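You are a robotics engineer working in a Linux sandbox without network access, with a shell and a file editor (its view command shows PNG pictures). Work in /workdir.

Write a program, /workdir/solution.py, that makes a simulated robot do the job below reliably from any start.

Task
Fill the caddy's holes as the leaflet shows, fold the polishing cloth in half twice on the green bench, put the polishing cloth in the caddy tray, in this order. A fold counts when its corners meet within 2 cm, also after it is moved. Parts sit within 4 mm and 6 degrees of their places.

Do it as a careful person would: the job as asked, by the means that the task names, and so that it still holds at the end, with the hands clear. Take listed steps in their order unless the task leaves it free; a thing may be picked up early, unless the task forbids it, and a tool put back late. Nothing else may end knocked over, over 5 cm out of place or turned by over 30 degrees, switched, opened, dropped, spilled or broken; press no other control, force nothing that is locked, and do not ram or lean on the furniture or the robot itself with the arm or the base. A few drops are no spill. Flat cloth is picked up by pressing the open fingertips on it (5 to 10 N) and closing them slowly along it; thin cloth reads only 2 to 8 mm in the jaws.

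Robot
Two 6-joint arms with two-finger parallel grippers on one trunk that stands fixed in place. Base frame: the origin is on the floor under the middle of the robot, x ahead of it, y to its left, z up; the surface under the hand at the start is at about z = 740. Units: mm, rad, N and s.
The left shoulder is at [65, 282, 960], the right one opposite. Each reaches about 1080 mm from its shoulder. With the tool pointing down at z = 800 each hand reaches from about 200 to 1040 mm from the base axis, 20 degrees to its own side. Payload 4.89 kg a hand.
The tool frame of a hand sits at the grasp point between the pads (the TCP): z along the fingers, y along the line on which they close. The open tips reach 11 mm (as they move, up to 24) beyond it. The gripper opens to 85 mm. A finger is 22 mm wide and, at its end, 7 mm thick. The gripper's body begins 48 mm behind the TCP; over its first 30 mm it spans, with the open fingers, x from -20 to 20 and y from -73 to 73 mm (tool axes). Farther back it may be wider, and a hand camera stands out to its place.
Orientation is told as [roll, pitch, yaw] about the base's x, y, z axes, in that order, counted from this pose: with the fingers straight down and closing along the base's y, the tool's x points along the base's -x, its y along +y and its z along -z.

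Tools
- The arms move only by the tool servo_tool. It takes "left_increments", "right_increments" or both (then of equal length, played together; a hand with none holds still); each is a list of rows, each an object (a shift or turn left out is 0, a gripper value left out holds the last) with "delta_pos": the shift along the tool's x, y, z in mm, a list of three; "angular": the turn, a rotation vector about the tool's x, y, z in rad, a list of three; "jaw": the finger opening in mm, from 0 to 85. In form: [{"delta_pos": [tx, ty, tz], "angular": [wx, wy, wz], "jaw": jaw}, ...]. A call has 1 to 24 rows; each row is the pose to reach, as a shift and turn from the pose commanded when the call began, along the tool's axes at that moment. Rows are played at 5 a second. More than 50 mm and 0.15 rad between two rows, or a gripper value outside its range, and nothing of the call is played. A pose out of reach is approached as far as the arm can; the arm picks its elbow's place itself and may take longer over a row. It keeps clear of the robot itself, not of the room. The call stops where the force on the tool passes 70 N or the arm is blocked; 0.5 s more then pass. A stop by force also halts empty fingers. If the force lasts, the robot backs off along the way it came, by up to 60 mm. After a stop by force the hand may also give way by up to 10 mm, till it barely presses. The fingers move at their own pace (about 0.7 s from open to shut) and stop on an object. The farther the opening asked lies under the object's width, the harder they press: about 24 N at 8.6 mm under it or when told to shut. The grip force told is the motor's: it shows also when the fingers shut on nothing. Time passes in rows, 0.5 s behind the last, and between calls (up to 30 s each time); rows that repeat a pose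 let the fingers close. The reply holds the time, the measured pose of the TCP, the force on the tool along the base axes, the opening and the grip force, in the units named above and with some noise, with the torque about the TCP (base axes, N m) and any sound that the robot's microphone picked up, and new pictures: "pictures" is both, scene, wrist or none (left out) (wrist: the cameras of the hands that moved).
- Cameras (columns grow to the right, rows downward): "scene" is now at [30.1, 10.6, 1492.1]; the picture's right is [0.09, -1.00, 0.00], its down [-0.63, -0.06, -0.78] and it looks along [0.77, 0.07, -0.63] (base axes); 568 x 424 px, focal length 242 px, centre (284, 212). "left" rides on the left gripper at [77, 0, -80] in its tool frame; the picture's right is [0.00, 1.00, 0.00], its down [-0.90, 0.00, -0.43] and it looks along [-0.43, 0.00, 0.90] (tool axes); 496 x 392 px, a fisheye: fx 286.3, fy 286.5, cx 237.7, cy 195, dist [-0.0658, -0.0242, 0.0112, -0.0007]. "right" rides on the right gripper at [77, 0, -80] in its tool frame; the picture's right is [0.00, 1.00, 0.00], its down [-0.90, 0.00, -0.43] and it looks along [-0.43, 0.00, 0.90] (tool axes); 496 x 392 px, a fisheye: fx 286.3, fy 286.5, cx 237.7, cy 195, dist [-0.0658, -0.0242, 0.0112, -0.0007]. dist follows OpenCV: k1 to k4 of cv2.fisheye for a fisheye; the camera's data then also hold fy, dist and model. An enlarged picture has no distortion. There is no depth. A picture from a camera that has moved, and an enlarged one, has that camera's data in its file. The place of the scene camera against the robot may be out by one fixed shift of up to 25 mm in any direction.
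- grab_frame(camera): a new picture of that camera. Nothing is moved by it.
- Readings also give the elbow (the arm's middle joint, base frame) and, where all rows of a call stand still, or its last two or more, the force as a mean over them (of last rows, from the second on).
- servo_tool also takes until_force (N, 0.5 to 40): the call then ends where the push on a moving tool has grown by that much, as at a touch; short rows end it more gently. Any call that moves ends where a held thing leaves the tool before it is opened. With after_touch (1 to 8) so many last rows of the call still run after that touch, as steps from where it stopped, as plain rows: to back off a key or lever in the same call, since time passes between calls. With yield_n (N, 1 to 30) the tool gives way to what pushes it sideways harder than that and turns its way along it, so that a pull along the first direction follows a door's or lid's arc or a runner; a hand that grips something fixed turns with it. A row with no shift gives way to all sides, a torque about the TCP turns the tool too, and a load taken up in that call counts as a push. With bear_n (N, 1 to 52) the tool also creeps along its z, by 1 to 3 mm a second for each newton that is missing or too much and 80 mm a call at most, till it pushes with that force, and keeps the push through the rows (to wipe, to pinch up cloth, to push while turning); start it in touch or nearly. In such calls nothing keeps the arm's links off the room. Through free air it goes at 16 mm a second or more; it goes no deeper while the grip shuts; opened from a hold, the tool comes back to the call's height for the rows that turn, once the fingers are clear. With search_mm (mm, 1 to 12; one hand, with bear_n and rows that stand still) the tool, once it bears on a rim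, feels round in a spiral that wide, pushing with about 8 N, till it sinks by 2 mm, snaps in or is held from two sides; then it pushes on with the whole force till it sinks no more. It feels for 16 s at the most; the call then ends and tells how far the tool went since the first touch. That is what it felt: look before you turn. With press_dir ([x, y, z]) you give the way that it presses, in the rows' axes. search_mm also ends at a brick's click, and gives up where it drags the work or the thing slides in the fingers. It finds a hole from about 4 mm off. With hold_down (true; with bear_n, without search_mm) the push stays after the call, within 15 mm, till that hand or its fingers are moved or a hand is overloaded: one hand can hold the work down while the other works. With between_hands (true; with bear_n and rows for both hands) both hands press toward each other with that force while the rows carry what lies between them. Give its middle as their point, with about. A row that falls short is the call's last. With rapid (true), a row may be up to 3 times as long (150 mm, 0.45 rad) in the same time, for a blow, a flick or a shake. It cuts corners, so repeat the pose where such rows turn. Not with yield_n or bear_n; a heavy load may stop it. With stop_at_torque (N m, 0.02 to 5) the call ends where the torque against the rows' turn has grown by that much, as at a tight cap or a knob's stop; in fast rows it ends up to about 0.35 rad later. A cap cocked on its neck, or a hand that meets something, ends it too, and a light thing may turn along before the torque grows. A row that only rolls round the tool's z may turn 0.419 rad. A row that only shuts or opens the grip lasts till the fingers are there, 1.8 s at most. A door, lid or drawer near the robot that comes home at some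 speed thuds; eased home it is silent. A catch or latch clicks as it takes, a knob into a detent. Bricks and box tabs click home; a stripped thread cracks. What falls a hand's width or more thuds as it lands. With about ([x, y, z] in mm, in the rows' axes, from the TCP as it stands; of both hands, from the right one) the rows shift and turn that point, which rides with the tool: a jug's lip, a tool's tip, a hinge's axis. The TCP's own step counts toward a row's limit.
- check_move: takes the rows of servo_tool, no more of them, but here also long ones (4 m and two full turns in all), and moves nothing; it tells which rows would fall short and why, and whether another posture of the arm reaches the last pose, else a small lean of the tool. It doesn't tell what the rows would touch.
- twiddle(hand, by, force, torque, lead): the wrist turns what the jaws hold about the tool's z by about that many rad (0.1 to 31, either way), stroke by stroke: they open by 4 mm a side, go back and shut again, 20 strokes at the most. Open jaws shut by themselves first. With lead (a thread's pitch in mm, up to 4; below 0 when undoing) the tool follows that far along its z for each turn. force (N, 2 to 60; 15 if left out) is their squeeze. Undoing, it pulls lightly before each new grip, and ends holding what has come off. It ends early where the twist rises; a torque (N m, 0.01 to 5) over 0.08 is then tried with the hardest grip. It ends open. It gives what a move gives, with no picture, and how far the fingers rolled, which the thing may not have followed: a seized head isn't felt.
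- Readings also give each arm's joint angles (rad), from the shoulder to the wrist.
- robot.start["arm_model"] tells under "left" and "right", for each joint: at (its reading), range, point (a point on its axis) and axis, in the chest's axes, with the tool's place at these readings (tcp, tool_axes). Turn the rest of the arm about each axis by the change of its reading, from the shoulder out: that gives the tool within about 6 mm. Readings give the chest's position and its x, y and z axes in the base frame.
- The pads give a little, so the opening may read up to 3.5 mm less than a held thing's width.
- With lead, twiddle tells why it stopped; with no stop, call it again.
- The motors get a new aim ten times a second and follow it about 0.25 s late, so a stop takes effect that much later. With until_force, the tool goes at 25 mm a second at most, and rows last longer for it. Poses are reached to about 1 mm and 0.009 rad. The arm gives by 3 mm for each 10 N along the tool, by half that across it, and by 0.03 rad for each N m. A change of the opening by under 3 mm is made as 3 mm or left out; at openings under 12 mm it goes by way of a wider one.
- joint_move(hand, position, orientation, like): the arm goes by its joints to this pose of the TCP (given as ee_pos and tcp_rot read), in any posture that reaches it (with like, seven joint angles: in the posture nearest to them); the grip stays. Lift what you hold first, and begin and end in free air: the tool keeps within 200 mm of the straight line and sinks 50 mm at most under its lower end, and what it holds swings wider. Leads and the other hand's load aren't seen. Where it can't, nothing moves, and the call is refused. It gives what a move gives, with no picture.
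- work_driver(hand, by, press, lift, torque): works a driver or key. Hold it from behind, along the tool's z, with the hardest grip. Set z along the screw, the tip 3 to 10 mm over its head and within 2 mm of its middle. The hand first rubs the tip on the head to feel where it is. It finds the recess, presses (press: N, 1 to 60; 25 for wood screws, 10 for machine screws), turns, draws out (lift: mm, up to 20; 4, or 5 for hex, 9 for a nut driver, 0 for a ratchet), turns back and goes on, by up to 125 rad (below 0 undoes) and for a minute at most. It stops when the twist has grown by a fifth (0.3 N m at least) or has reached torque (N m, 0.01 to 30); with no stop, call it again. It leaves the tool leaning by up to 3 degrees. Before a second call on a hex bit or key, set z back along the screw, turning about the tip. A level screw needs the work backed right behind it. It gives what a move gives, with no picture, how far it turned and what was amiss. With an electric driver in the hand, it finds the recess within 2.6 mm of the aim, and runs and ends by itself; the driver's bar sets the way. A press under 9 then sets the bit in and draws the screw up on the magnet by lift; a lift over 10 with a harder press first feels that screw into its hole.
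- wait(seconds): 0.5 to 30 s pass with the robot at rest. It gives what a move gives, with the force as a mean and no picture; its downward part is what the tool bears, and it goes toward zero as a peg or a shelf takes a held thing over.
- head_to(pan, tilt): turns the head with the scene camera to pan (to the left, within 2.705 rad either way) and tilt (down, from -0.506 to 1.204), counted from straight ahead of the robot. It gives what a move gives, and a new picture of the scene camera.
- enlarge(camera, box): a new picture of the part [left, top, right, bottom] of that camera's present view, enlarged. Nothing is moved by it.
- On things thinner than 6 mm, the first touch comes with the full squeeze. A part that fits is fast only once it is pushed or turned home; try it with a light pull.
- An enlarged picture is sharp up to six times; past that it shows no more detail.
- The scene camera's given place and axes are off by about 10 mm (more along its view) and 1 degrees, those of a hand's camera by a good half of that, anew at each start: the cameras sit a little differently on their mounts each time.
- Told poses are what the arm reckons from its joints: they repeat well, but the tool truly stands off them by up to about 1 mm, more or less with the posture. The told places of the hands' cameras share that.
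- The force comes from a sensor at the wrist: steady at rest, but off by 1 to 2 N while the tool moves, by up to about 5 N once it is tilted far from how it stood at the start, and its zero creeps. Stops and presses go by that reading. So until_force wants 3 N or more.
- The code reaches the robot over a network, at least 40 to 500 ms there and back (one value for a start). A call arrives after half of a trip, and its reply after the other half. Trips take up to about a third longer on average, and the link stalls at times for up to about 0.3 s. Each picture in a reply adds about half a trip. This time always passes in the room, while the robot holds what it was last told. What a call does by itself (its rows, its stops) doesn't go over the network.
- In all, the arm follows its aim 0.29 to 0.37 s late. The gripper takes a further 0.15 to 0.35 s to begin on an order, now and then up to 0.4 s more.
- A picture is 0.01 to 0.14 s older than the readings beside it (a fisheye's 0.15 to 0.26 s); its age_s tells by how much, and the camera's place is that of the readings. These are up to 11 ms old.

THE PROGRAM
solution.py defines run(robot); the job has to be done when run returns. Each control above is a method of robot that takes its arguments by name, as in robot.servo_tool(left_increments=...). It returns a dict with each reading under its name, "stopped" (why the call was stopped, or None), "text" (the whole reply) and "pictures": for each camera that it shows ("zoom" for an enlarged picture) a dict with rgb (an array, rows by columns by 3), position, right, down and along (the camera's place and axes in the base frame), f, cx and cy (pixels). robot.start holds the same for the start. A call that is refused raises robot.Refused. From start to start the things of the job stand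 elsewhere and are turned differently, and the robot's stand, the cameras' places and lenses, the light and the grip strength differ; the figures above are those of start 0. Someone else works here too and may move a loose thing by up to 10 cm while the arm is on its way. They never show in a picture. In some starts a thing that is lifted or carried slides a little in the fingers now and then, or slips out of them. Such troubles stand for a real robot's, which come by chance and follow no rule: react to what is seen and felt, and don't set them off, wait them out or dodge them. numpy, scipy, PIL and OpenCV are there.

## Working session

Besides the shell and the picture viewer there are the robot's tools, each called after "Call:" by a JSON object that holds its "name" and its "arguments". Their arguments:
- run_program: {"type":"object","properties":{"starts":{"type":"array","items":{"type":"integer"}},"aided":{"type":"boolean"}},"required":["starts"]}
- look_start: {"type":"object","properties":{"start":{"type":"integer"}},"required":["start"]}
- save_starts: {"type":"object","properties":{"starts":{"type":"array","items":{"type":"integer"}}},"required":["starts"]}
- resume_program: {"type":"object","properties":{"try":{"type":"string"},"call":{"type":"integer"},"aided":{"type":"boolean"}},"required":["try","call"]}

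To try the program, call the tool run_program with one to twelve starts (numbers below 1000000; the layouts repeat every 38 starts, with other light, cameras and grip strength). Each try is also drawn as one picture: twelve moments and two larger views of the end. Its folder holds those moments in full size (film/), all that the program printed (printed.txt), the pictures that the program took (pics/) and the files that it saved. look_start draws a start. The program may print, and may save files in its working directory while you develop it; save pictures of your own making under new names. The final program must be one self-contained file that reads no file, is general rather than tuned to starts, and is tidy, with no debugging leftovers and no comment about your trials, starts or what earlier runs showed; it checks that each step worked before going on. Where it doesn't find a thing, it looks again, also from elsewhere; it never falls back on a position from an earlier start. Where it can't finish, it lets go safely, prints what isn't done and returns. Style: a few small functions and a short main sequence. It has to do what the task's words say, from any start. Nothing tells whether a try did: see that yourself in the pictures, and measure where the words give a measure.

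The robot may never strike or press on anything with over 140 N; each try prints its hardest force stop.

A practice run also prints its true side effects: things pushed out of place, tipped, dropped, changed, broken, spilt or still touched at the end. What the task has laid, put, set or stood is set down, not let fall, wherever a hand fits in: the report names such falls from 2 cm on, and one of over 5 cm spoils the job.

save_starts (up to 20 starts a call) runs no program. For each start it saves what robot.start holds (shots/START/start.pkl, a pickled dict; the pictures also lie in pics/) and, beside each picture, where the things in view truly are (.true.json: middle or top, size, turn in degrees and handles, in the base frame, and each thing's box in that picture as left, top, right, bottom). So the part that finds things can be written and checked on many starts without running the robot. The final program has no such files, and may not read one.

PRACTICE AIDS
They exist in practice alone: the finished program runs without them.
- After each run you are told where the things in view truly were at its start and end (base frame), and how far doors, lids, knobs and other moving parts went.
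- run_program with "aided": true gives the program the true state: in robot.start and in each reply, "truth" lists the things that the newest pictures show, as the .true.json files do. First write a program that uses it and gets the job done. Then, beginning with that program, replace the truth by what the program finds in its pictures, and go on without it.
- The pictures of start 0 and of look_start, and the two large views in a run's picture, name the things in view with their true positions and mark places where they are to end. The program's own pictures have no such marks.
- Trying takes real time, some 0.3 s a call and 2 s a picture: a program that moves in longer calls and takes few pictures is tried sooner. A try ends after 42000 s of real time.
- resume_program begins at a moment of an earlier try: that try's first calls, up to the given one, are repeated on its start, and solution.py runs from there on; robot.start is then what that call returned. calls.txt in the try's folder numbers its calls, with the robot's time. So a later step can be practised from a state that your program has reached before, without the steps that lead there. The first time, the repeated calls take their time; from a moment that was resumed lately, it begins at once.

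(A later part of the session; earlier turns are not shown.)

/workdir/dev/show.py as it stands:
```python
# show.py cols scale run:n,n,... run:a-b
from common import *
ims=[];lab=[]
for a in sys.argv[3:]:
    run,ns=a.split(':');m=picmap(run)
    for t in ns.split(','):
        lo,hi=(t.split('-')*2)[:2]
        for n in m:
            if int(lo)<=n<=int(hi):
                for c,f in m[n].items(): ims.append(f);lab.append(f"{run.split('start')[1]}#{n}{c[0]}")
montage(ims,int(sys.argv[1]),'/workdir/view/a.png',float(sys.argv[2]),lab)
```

View /workdir/view/a.png

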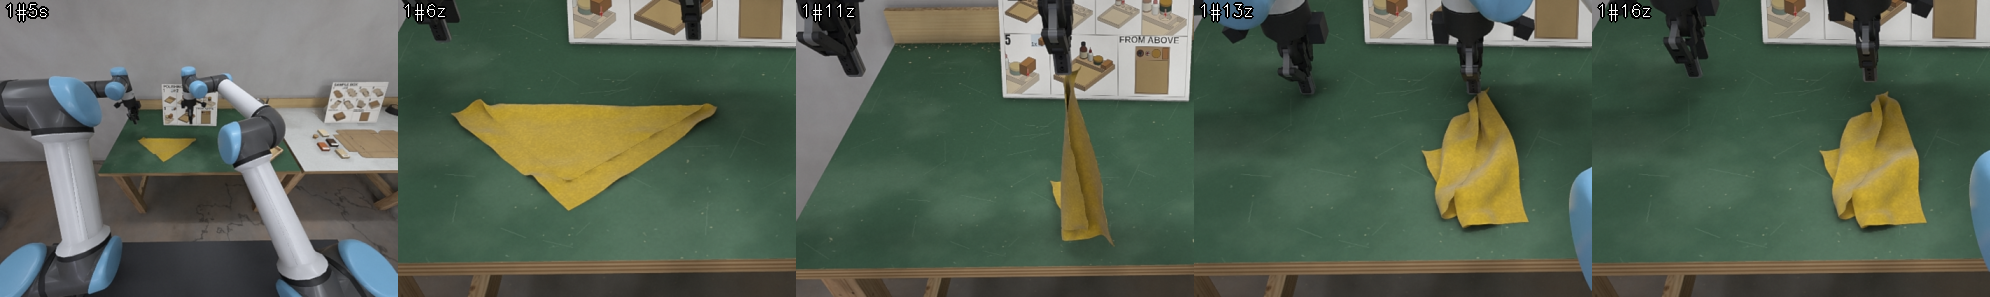

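```bash
cd /workdir && ls . src dev runs && cat build.sh last.sh && cat src/a_head.py src/b_models.py src/c_view.py
```

```text
.:
__pycache__
build.sh
dev
last.sh
pics
runs
shots
solution.py
src
start0
view

dev:
cal.py
common.py
fix007.pkl
meas.py
meas2.py
montage.py
prof.py
show.py
t_search.py

runs:
002_start1
004_start0
005_start0
006_start1
006_start15
006_start27
006_start7
007_start1
007_start15
007_start27
007_start31
007_start36
007_start7
008_start0
008_start1
008_start12
008_start23
008_start31
008_start9
009_start1
010_start1

src:
a_head.py
b_models.py
c_view.py
d_calib.py
e1.py
e2.py
e_rig.py
exp_base.py
f_parts.py
x1.py
x_base.py
y_main.py
z_dev.py
#!/bin/bash
# build.sh main.py -> development build
cd /workdir; cat src/a_head.py src/b_models.py src/c_view.py src/e_rig.py src/d_calib.py src/f_parts.py "$@" src/z_dev.py > solution.py; python3 -m py_compile solution.py; date
#!/bin/bash
cd /workdir; R=$(ls runs | sort -n | tail -1); echo $R; grep -v -e 'TRUE [^p]' -e 'TRUE polishing caddy' -e enlar runs/$R/log.txt | cut -c1-${3:-220}; python3 dev/show.py ${1:-4} ${2:-0.8} $R:2-999
"""Packs the polishing kit: four parts go into the caddy's holes, then the cloth is spread,
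folded twice and laid in the tray. Lengths are in mm, angles in rad, in the base frame."""
import itertools
from collections import namedtuple

import cv2
import numpy as np
from scipy.optimize import least_squares
from scipy.spatial.transform import Rotation

BENCH = 740.0
HANDS = ("left", "right")
SIDE = {"left": 1, "right": -1}
UP = np.array([0.0, 0.0, 1.0])
norm = np.linalg.norm


class Trouble(Exception):
    """A step did not work."""


# ---------------------------------------------------------------- geometry

class Pose(namedtuple("Pose", "p R")):
    """A position and a rotation matrix."""

    def at(self, points):
        return np.asarray(points, float) @ self.R.T + self.p

    def local(self, points):
        return (points - self.p) @ self.R

    def shifted(self, by):
        return Pose(self.p + by, self.R)


def turn(angle, axis=UP):
    return Rotation.from_rotvec(angle * np.asarray(axis, float)).as_matrix()


def xyz(point, z=0.0):
    return np.array([point[0], point[1], z], float)


def unit(v):
    return v / (norm(v, axis=-1, keepdims=True) + 1e-9)


def heading(v):
    return np.arctan2(v[1], v[0])


def wrap(angle):
    return (angle + np.pi) % (2 * np.pi) - np.pi


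def tool(point, yaw=0.0, pitch=0.0):
    """A hand's pose. With no yaw and pitch the fingers point down and close along y."""
    return Pose(np.array(point, float), turn(yaw) @ turn(np.pi + pitch, (0, 1, 0)))


# ---------------------------------------------------------------- what the things look like
# A shape is a list of convex pieces, each with its colour; its origin is the middle of its foot.

GREEN, WOOD = (70, 110, 85), (205, 175, 140)


def ring(radius, z, x=0.0, y=0.0):
    a = np.linspace(0, 2 * np.pi, 48, endpoint=False)
    return np.c_[x + radius * np.cos(a), y + radius * np.sin(a), np.full(len(a), z)]


def oblong(length, width, z, x=0.0, y=0.0):
    return np.array([[x + i * length / 2, y + j * width / 2, z]
                     for i, j in ((-1, -1), (1, -1), (1, 1), (-1, 1))])


def lathe(*bands):
    """A round shape from bands (lower z, its radius, upper z, its radius, colour)."""
    return [(np.r_[ring(r0, z0), ring(r1, z1)], colour) for z0, r0, z1, r1, colour in bands]


def caddy_shape():
    """The outer box, the tray's floor, the rims, the rack and the rack's four holes."""
    shade = (120, 95, 68)
    pieces = [(np.r_[oblong(220, 303, 0), oblong(220, 303, RIM)], shade),
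              (oblong(204, 209, FLOOR, y=TRAY[1]), (175, 155, 115)),
              (oblong(220, 8, RIM, y=-147.5), WOOD), (oblong(220, 86, RIM, y=RACK), WOOD)]
    pieces += [(oblong(8, 303, RIM, x), WOOD) for x in (-106, 106)]
    pieces += [(ring(radius, RIM, x, RACK), shade) for radius, x in ((23, -79), (15, -31), (28, 24))]
    return pieces + [(oblong(38, 72, RIM, 83, RACK), shade)]


RIM, FLOOR, RACK, TRAY = 28.0, 6.0, 108.5, (0.0, -39.0, 6.0)

# period: the turn after which a thing looks the same again (0 if it is round); width: between
# the jaws; grip: the height at which it is held; hole: its place along the caddy's rack.
Thing = namedtuple("Thing", "name period width grip hole shape")
CADDY = Thing("caddy", 2 * np.pi, None, None, None, caddy_shape())
PARTS = (  # in the leaflet's order
    Thing("shellac bottle", 0, 44, 76, -79, lathe(
        (0, 22, 28, 22, (50, 75, 45)), (28, 22, 67.5, 22, (200, 195, 175)),
        (67.5, 22, 75, 22, (85, 50, 22)), (75, 22, 90, 10, (100, 55, 20)),
        (100.5, 12.5, 116, 12.5, (35, 35, 38)))),
    Thing("oil dropper", 0, 28, 62, -31, lathe(
        (0, 14, 61.5, 14, (180, 185, 185)), (61.5, 14, 72, 8, (190, 195, 195)),
        (71.5, 8.5, 83.5, 8.5, (150, 35, 35)), (83.5, 3.5, 102, 2, (140, 28, 28)))),
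    Thing("beeswax jar", 0, 56, 50, 24, lathe(
        (0, 27, 11.5, 27, (140, 150, 140)), (11.5, 27, 41.5, 27, (28, 65, 45)),
        (41.5, 28, 52.5, 28, (100, 85, 25)), (52.5, 28, 54, 26.5, (165, 125, 35)))),
    Thing("cork block", np.pi, 70, 43, 83, [
        (np.r_[oblong(36, 70, 0), oblong(36, 70, 45)], (135, 90, 52)),
        (oblong(36, 70, 45), (195, 140, 88))]),
)


# ---------------------------------------------------------------- pictures

class View:
    """A picture and its camera, whose pose is corrected by a shift and a turn of its mount."""

    def __init__(self, picture, mount=np.zeros(6)):
        self.picture, self.rgb = picture, picture["rgb"]
        told = np.array([picture["right"], picture["down"], picture["along"]])
        self.eye = picture["position"] + mount[:3] @ told
        self.axes = turn(1.0, mount[3:]) @ told

    def pixels(self, points):
        x, y, z = np.moveaxis((points - self.eye) @ self.axes.T, -1, 0)
        lens = self.picture
        if lens.get("model") == "fisheye":
            r = np.hypot(x, y) + 1e-9
            angle = np.arctan2(r, z)
            scale = angle * np.polyval([*lens["dist"][::-1], 1], angle ** 2) / r
        else:
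            scale = 1 / np.maximum(z, 1.0)
        return np.stack([lens["cx"] + lens["f"] * x * scale,
                         lens["cy"] + lens.get("fy", lens["f"]) * y * scale], -1)

    def plan(self, centre, cells, cell, image=None):
        """The picture cast onto the level plane around centre; rows run along x, columns along y."""
        image = self.rgb if image is None else image
        coarser = cell * self.picture["f"] / norm(centre - self.eye)
        if coarser > 1.3:
            image = cv2.GaussianBlur(image, None, 0.4 * coarser)
        x, y = np.mgrid[-cells:cells + 1, -cells:cells + 1] * cell
        where = self.pixels(centre + np.dstack([x, y, 0 * x])).astype(np.float32)
        return cv2.remap(image, where, None, cv2.INTER_LINEAR)

    def cast(self, points, z):
        """Where the lines of sight through the points meet the level z."""
        rays = points - self.eye
        return self.eye + rays * (z - self.eye[2]) / np.minimum(rays[..., 2:], -1.0)


def draw(view, shape, pose, centre, cell, ground):
    """What View.plan would show around centre if the shape stood at this pose."""
    pieces = [(view.cast(pose.at(points), centre[2]) - centre, colour) for points, colour in shape]
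    if (view.eye - centre) @ pose.R[:, 2] < 0:
        pieces.reverse()
    cells = int(max(np.abs(points).max() for points, _ in pieces) / cell) + 6
    size = 2 * cells + 1
    image = np.full((3 * size, 3 * size, 3), ground, np.uint8)
    for points, colour in pieces:
        corners = np.round(((points[:, 1::-1] / cell + cells) * 3 + 1) * 16).astype(np.int32)
        cv2.fillConvexPoly(image, cv2.convexHull(corners), colour, shift=4)
    return cv2.resize(image, (size, size), interpolation=cv2.INTER_AREA)


def edges(image):
    """Colour gradients, about 1 long at any clear edge whatever the light."""
    level = cv2.GaussianBlur(np.log(image.astype(np.float32) + 15), None, 1.0)
    level -= 0.6 * level.mean(2, keepdims=True)
    slopes = [cv2.Sobel(level, -1, i, 1 - i, scale=0.125) for i in (0, 1)]
    size = np.sqrt((slopes[0] ** 2 + slopes[1] ** 2).sum(2, keepdims=True) + 0.04 ** 2)
    return [slope / size for slope in slopes]


def summit(before, best, after):
    """The offset of a parabola's top from the middle one of three values."""
    return np.clip(0.5 * (after - before) / max(2 * best - before - after, 1e-6), -1, 1)


def match(view, shape, pose, reach, cell, ground=GREEN):
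    """Slides the shape by up to reach to where its edges fit best: (fit from 0 to 1, pose)."""
    centre = pose.at(np.mean([points.mean(0) for points, _ in shape], 0) * UP)
    model = edges(draw(view, shape, pose, centre, cell, ground))
    steps = int(reach / cell) + 1
    seen = edges(view.plan(centre, len(model[0]) // 2 + steps, cell))
    shown = view.plan(centre, len(model[0]) // 2, cell, np.ones(view.rgb.shape[:2], np.float32))
    weight = np.square(model).sum((0, 3))
    fit = sum(cv2.matchTemplate(a, b, cv2.TM_CCORR) for a, b in zip(seen, model))
    fit /= max((weight * shown).sum(), 0.6 * weight.sum())
    i, j = np.add(np.unravel_index(fit[1:-1, 1:-1].argmax(), (2 * steps - 1,) * 2), 1)
    best = np.array([i + summit(*fit[i - 1:i + 2, j]), j + summit(*fit[i, j - 1:j + 2])])
    return float(fit[i, j]), pose.shifted(xyz((best - steps) * cell))


def best_fit(fits):
    return max(fits, key=lambda fit: fit[0])


def spun(pose, angle, axis=UP, pivot=(0, 0, 0)):
    """The pose turned about one of its own points."""
    R = turn(angle, axis) @ pose.R
    return Pose(pose.at(pivot) - R @ pivot, R)


def upright(pose):
    return pose.R[2, 2] > 0.9


def refine(view, thing, pose, cells, ground=GREEN):
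    """Fits place and turn on ever finer grids: (fit, pose)."""
    points = np.vstack([points for points, _ in thing.shape])
    middle = (0, 0, points[:, 2].max() / 2)
    for cell in cells:
        if thing.period or not upright(pose):
            step = 1.5 * cell / norm(points - middle, axis=1).max()
            fits = [match(view, thing.shape, spun(pose, k * step, UP, middle), 4 * cell, cell, ground)
                    for k in range(-2, 3)]
            k = 1 + int(np.argmax([fit for fit, _ in fits[1:-1]]))
            rest = summit(*[fit for fit, _ in fits[k - 1:k + 2]])
            pose = spun(fits[k][1], rest * step, UP, middle)
        fit, pose = match(view, thing.shape, pose, 4 * cell, cell, ground)
    return fit, pose


def search(view, thing, centre, reach, stances=(Pose(np.zeros(3), np.eye(3)),)):
    """The best fit of a thing that rests on the bench within reach of centre: (fit, pose)."""
    cell, tile, step = (7, 300, 6) if thing is CADDY else (3, 130, 15)
    count = round(reach / tile)
    fits = []
    for i, j in itertools.product(range(-count, count + 1), repeat=2):
        spot = xyz(centre, BENCH) + (i * tile, j * tile, 0)
        for stance in stances:
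            period = thing.period if upright(stance) else thing.period or 2 * np.pi
            for yaw in np.arange(0, period + 1e-6, np.radians(step)):
                pose = Pose(spot + turn(yaw) @ stance.p, turn(yaw) @ stance.R)
                fits.append(match(view, thing.shape, pose, tile / 2 + cell, cell))
    fits.sort(key=lambda fit: -fit[0])
    return best_fit(refine(view, thing, pose, (cell, cell / 2)) for _, pose in fits[:6])
```

```bash
cd /workdir && cat src/e_rig.py src/d_calib.py src/y_main.py src/z_dev.py src/x_base.py src/x1.py
```

```text
# ---------------------------------------------------------------- the arms

def arm_plane(hand, pose):
    """The heading of the plane in which the arm lies, and how far the arm is stretched (at most 817)."""
    wrist = pose.at((0, 0, -242)) - (60, 420 * SIDE[hand], 960)
    azimuth = heading(wrist) + SIDE[hand] * np.arcsin(134 / max(norm(wrist[:2]), 134))
    lateral = turn(azimuth)[:, 1]
    joint = wrist + 134 * SIDE[hand] * lateral - 100 * unit(np.cross(pose.R[:, 2], lateral))
    return azimuth, norm(joint)


def angles(hand, pose):
    """Roll, pitch and yaw of a hand; the yaw is the one that the wrist gets to without winding up."""
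    roll, pitch, yaw = Rotation.from_matrix(pose.R @ tool(UP).R.T).as_euler("xyz")
    azimuth = arm_plane(hand, pose)[0]
    return np.array([roll, pitch, azimuth + wrap(yaw - azimuth)])


def twist(hand, pose):
    """How far the wrist is turned from its middle."""
    return abs(wrap(heading(-pose.R[:, 0]) - arm_plane(hand, pose)[0]))


def reaches(hand, pose):
    return arm_plane(hand, pose)[1] < 803 and twist(hand, pose) < 2.7


class Rig:
    """The robot, with its latest readings."""

    def __init__(self, robot):
        self.robot, self.now = robot, dict(robot.start)
        self.mounts = {hand: np.zeros(6) for hand in HANDS}

    def call(self, control, **arguments):
        try:
            reply = getattr(self.robot, control)(**arguments)
        except self.robot.Refused as refusal:
            raise Trouble(f"the robot refused: {refusal}") from refusal
        self.now.update(reply)
        return reply

    def pose(self, hand):
        R = Rotation.from_euler("xyz", self.now[hand + "_tcp_rot"]).as_matrix()
        return Pose(np.array(self.now[hand + "_ee_pos"], float), R @ tool(UP).R)

    def width(self, hand):
        return self.now[hand + "_grip_width"]

    def rows(self, rows, **options):
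        return self.call("servo_tool", **{hand + "_increments": rows[hand] for hand in rows}, **options)

    def jaws(self, hands, openings, **options):
        self.rows({hand: [{"jaw": float(w)} for w in openings] for hand in hands}, **options)

    def move(self, routes, step=45, jaw=None, **options):
        """Takes the hands in step through their lists of poses. Tells whether a touch ended the move."""
        bases = {hand: self.pose(hand) for hand in routes}
        stops = np.array([[np.r_[pose.p, angles(hand, pose)] for pose in [bases[hand], *route]]
                          for hand, route in routes.items()]).swapaxes(0, 1)
        path = []
        for a, b in zip(stops, stops[1:]):
            count = max(norm((b - a)[:, :3], axis=1).max() / step, np.abs(b - a)[:, 3:].sum(1).max() / 0.14)
            path += list(np.linspace(a, b, int(count) + 2)[1:])
        for first in range(0, len(path), 24):
            rows = {}
            for k, (hand, base) in enumerate(bases.items()):
                poses = [Pose(q[k, :3], Rotation.from_euler("xyz", q[k, 3:]).as_matrix() @ tool(UP).R)
                         for q in path[first:first + 24]]
                rows[hand] = [{"delta_pos": base.local(pose.p).tolist(),
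                               "angular": Rotation.from_matrix(base.R.T @ pose.R).as_rotvec().tolist(),
                               **({} if jaw is None else {"jaw": float(jaw)})} for pose in poses]
                bases[hand] = poses[-1]
            stopped = self.rows(rows, **options)["stopped"]
            if stopped and "until_force" in options:
                return True
            if stopped:
                raise Trouble(stopped)
        return False

    def rise(self, hands, by, step=30):
        self.move({hand: [self.pose(hand).shifted(by * UP)] for hand in hands}, step)

    def views(self, hands):
        """Pictures from these hands' cameras, taken once they are at rest."""
        pictures = self.rows({hand: [{}] for hand in hands}, pictures="wrist")["pictures"]
        return [View(pictures[hand], self.mounts[hand]) for hand in hands]

    def view(self, hand):
        return self.views([hand])[0]


def parked(hand):
    return tool((540, 520 * SIDE[hand], 1120))


def approach(rig, poses, jaw=85):
    """Brings open hands down to these poses from above; a hand that has none gets out of the way."""
    routes = {hand: [parked(hand)] * 2 for hand in HANDS}
    for hand, pose in poses.items():
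        here = rig.pose(hand).p
        above = pose.shifted(0.25 * (here - pose.p))
        routes[hand] = [Pose(xyz(above.p, max(above.p[2], BENCH + 190)), pose.R), pose]
    rig.move(routes, jaw=jaw)


# ---------------------------------------------------------------- the hand cameras' mounts

def landmarks(view):
    """Small marks on and near the bench: their places, lines of sight and descriptors."""
    centre, cells, cell = view.cast(view.eye + 600 * view.axes[2] - 350 * UP, BENCH), 410, 0.8
    clear = np.zeros(view.rgb.shape[:2], np.uint8)  # of the lens's rim and of the fingers
    clear[8:235, 40:-50] = clear[235:360, 175:325] = 1
    gray = cv2.cvtColor(view.plan(centre, cells, cell), cv2.COLOR_RGB2GRAY)
    sift = cv2.SIFT_create(nfeatures=1500, contrastThreshold=0.008, enable_precise_upscale=True)
    found = {k.pt: k.size for k in sift.detect(gray, view.plan(centre, cells, cell, clear))}
    marks, looks = sift.compute(gray, [cv2.KeyPoint(*at, size, 0) for at, size in found.items() if size < 14])
    places = np.array([centre + xyz((np.array(k.pt[::-1]) - cells) * cell) for k in marks])
    return places, unit((places - view.eye) @ view.axes.T), looks


def same_marks(a, b):
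    """The lines of sight of those landmarks that two pictures share."""
    unlike = (a[2] ** 2).sum(1)[:, None] + (b[2] ** 2).sum(1) - 2 * a[2] @ b[2].T
    unlike[norm(a[0][:, None] - b[0], axis=2) > 40] = 1e9
    partner = unlike.argmin(1)
    first, second = np.partition(unlike, 1, axis=1)[:, :2].T
    sure = (first < 0.55 * second) & (first < 250 ** 2)
    sure &= unlike.argmin(0)[partner] == np.arange(len(partner))
    return zip(a[1][sure], b[1][partner[sure]])


def fit_mounts(shots):
    """The mounts that make the shots (hand, picture) agree, and how many marks then do."""
    marks = [landmarks(View(picture)) for _, picture in shots]
    pairs = [(i, j, *rays) for i, j in itertools.combinations(range(len(shots)), 2)
             for rays in same_marks(marks[i], marks[j])]
    i, j, rays_i, rays_j = map(np.array, zip(*pairs))

    def gaps(mounts):
        """How far the two sights of each mark pass each other, and their parallax at the bench."""
        views = [View(picture, mounts.reshape(2, 6)[HANDS.index(hand)]) for hand, picture in shots]
        eyes, axes = np.array([v.eye for v in views]), np.array([v.axes for v in views])
        a, b = np.einsum("ni,nij->nj", rays_i, axes[i]), np.einsum("ni,nij->nj", rays_j, axes[j])
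        gap = (eyes[i] + a * (BENCH - eyes[i, 2:]) / a[:, 2:]
               - eyes[j] - b * (BENCH - eyes[j, 2:]) / b[:, 2:])
        across = unit(np.cross(a, eyes[j] - eyes[i]) * (1, 1, 0))
        return (gap * across).sum(1), np.cross(gap, across)[:, 2]

    usual, mounts = np.tile([5, 5, 5, 0.01, 0.01, 0.01], 2), np.zeros(12)
    for scale, flat in ((4, 0), (1.5, 0), (0.6, 1)):
        def misfit(m):
            return np.r_[(np.array(gaps(m)).T * (1, flat)).ravel(), 0.3 * m / usual]
        mounts = least_squares(misfit, mounts, loss="cauchy", f_scale=scale, x_scale=usual).x
    return dict(zip(HANDS, mounts.reshape(2, 6))), int((np.abs(gaps(mounts)[0]) < 1).sum())


def calibrate(rig):
    """Finds how the hand cameras really sit, from views of the bench out of several poses."""
    for aside in (0, 50):
        shots = []
        for x, y, z, yaw, pitch in ((720, 230, 1130, 0, 0), (740, 260, 960, 1.4, 0), (780, 230, 940, 0, 0.35),
                                    (740, 200, 960, -1.4, 0), (640, 230, 930, 0, -0.35)):
            rig.move({hand: [tool((x - aside, side * (y + aside), z), side * yaw, pitch)]
                      for hand, side in SIDE.items()}, jaw=85)
            shots += [(hand, view.picture) for hand, view in zip(HANDS, rig.views(HANDS))]
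        rig.mounts, agreeing = fit_mounts(shots)
        if agreeing > 300:
            return
    raise Trouble("the hand cameras' pictures do not agree")


def run(robot):
    rig, known = Rig(robot), {}
    calibrate(rig)
    fill_caddy(rig, known)


import time as _time, pickle as _pickle, builtins as _b, traceback as _tb
np.set_printoptions(precision=1,suppress=True,linewidth=200)
_log=open('log.txt','w')
def LOG(*a):
    _b.print(*[round(float(x),2) if isinstance(x,(float,np.floating)) else x for x in a],file=_log,flush=True)
def print(*a):
    LOG('PRINT',*a)
TRUTH={}
class _Spy:
    def __init__(s,robot):
        s._r=robot;s.start=robot.start;s.Refused=robot.Refused;s.n=0;s.t0=_time.time();s.last={}
        s.see(robot.start)
    def see(s,r):
        for t in r.get('truth') or []:
            TRUTH[t['name']]=t
            if 'centre' not in t: continue
            if 'own_corners' in t:
                d=(np.array(t['own_corners']).astype(int).tolist(),t['lies_open'],t['top_z'])
            else: d=(t['centre'],t.get('yaw'),t.get('tilt'))
            if s.last.get(t['name'])!=d: LOG('      TRUE',t['name'],*d)
            s.last[t['name']]=d
    def __getattr__(s,name):
        def f(**k):
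            try: r=getattr(s._r,name)(**k)
            except s.Refused as e:
                LOG('REFUSED',name,e);raise
            s.n+=1
            hs=[h for h in HANDS if h+'_increments' in k]
            o={a:b for a,b in k.items() if 'increments' not in a and a!='press_dir'}
            extra=[l for l in r['text'].split('\n') if not l.startswith(('left_','right_','chest','head','time_s','left joints','right joints','truth')) and 'has an f' not in l]
            LOG(f"  #{s.n} {name[:5]} t={r.get('time_s')}/{_time.time()-s.t0:.0f}",*[f"{h[0].upper()}{len(k[h+'_increments'])} {r[h+'_ee_pos']} {np.degrees(r[h+'_tcp_rot']).round().astype(int)} F{r[h+'_wrist_force']} w{r[h+'_grip_width']} g{r[h+'_gripper_force']:.0f}".replace(', ',' ') for h in hs],o or '',*[e.replace('the force on the tool changed by as much as was asked','touch').replace("; the commanded pose now lies on the row's line, as far along as the tool got",'')[:230] for e in extra])
            s.see(r)
            return r
        return f
_run=run
def run(robot):
    spy=_Spy(robot)
    try: _run(spy)
    except Exception: LOG('CRASH',_tb.format_exc());_b.print('CRASH',_tb.format_exc()[-300:])
    _b.print('real',round(_time.time()-spy.t0))
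_fit_mounts=fit_mounts
def fit_mounts(shots):
    r=_fit_mounts(shots);LOG('mounts',r);_pickle.dump(r[0],open('mounts.pkl','wb'));return r
def tips(jaw):
    return 24 - 13 * (jaw / 85) ** 3
SC={}
def zoom(rig,P,half=250):
    if 'c' not in SC: SC['c']=View(rig.call('grab_frame',camera='scene')['pictures']['scene'])
    c=SC['c'];P=np.array(P,float);u,v=c.pixels(P);r=half*c.picture['f']/((P-c.eye)@c.axes[2])
    rig.call('enlarge',camera='scene',box=[int(max(0,u-r*1.33)),int(max(0,v-r)),int(min(568,u+r*1.33)),int(min(424,v+r))])
def own():
    return np.array(TRUTH['polishing cloth']['own_corners'])
def xpinch(rig,spots,opening=30,bear=7):
    poses={h:tool(xyz(p,BENCH+tips(opening)+4),yaw) for h,(p,yaw) in spots.items()}
    approach(rig,{h:p.shifted(60*UP) for h,p in poses.items()},opening)
    rig.move({h:[p] for h,p in poses.items()},15)
    rig.jaws(poses,[opening]*3+list(np.arange(opening-4,0,-4))+[0,0],bear_n=bear)
def go(rig,step=30,**r):
    rig.move({h:[Pose(np.array(p,float),rig.pose(h).R) if not isinstance(p,Pose) else p for p in l] for h,l in r.items()},step)
def drop(rig,hs,opening=40):
    rig.jaws(hs,[10,20,30,opening]);rig.rise(hs,150)
def near_yaw(a):
    return (a+np.pi/2)%np.pi-np.pi/2
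def run(robot):
    rig=Rig(robot);rig.call('wait',seconds=0.5)
    go(rig,left=[(590,385,1000),(600,385,960),(780,385,790),(815,380,767)],right=[(590,25,1000),(600,25,960),(780,25,790),(815,30,767)],step=25)
    drop(rig,HANDS)
    zoom(rig,[720,200,760],220)
    C=own()
    k=1 if C[1][0]<C[3][0] else 3
    m=(C[0]+C[2])/2
    d=unit((m-C[k])*(1,1,0));e=unit(unit(C[k]-C[2])+unit(C[0]-C[2]))
    xpinch(rig,{'left':(C[k]+14*d,heading(d)),'right':(C[2]+18*e,heading(e))},24)
    go(rig,left=[tool((620,250,900),-.3),tool((600,335,1100),-np.pi/2)],right=[tool((760,50,900),np.pi/2),tool((600,65,1100),np.pi/2)])
    zoom(rig,[600,200,950],220)
    go(rig,left=[(575,335,1050),(830,335,800),(860,333,767)],right=[(575,65,1050),(830,65,800),(860,67,767)],step=25)
    zoom(rig,[720,200,760],220)
    drop(rig,HANDS)
    zoom(rig,[720,200,760],220)
```

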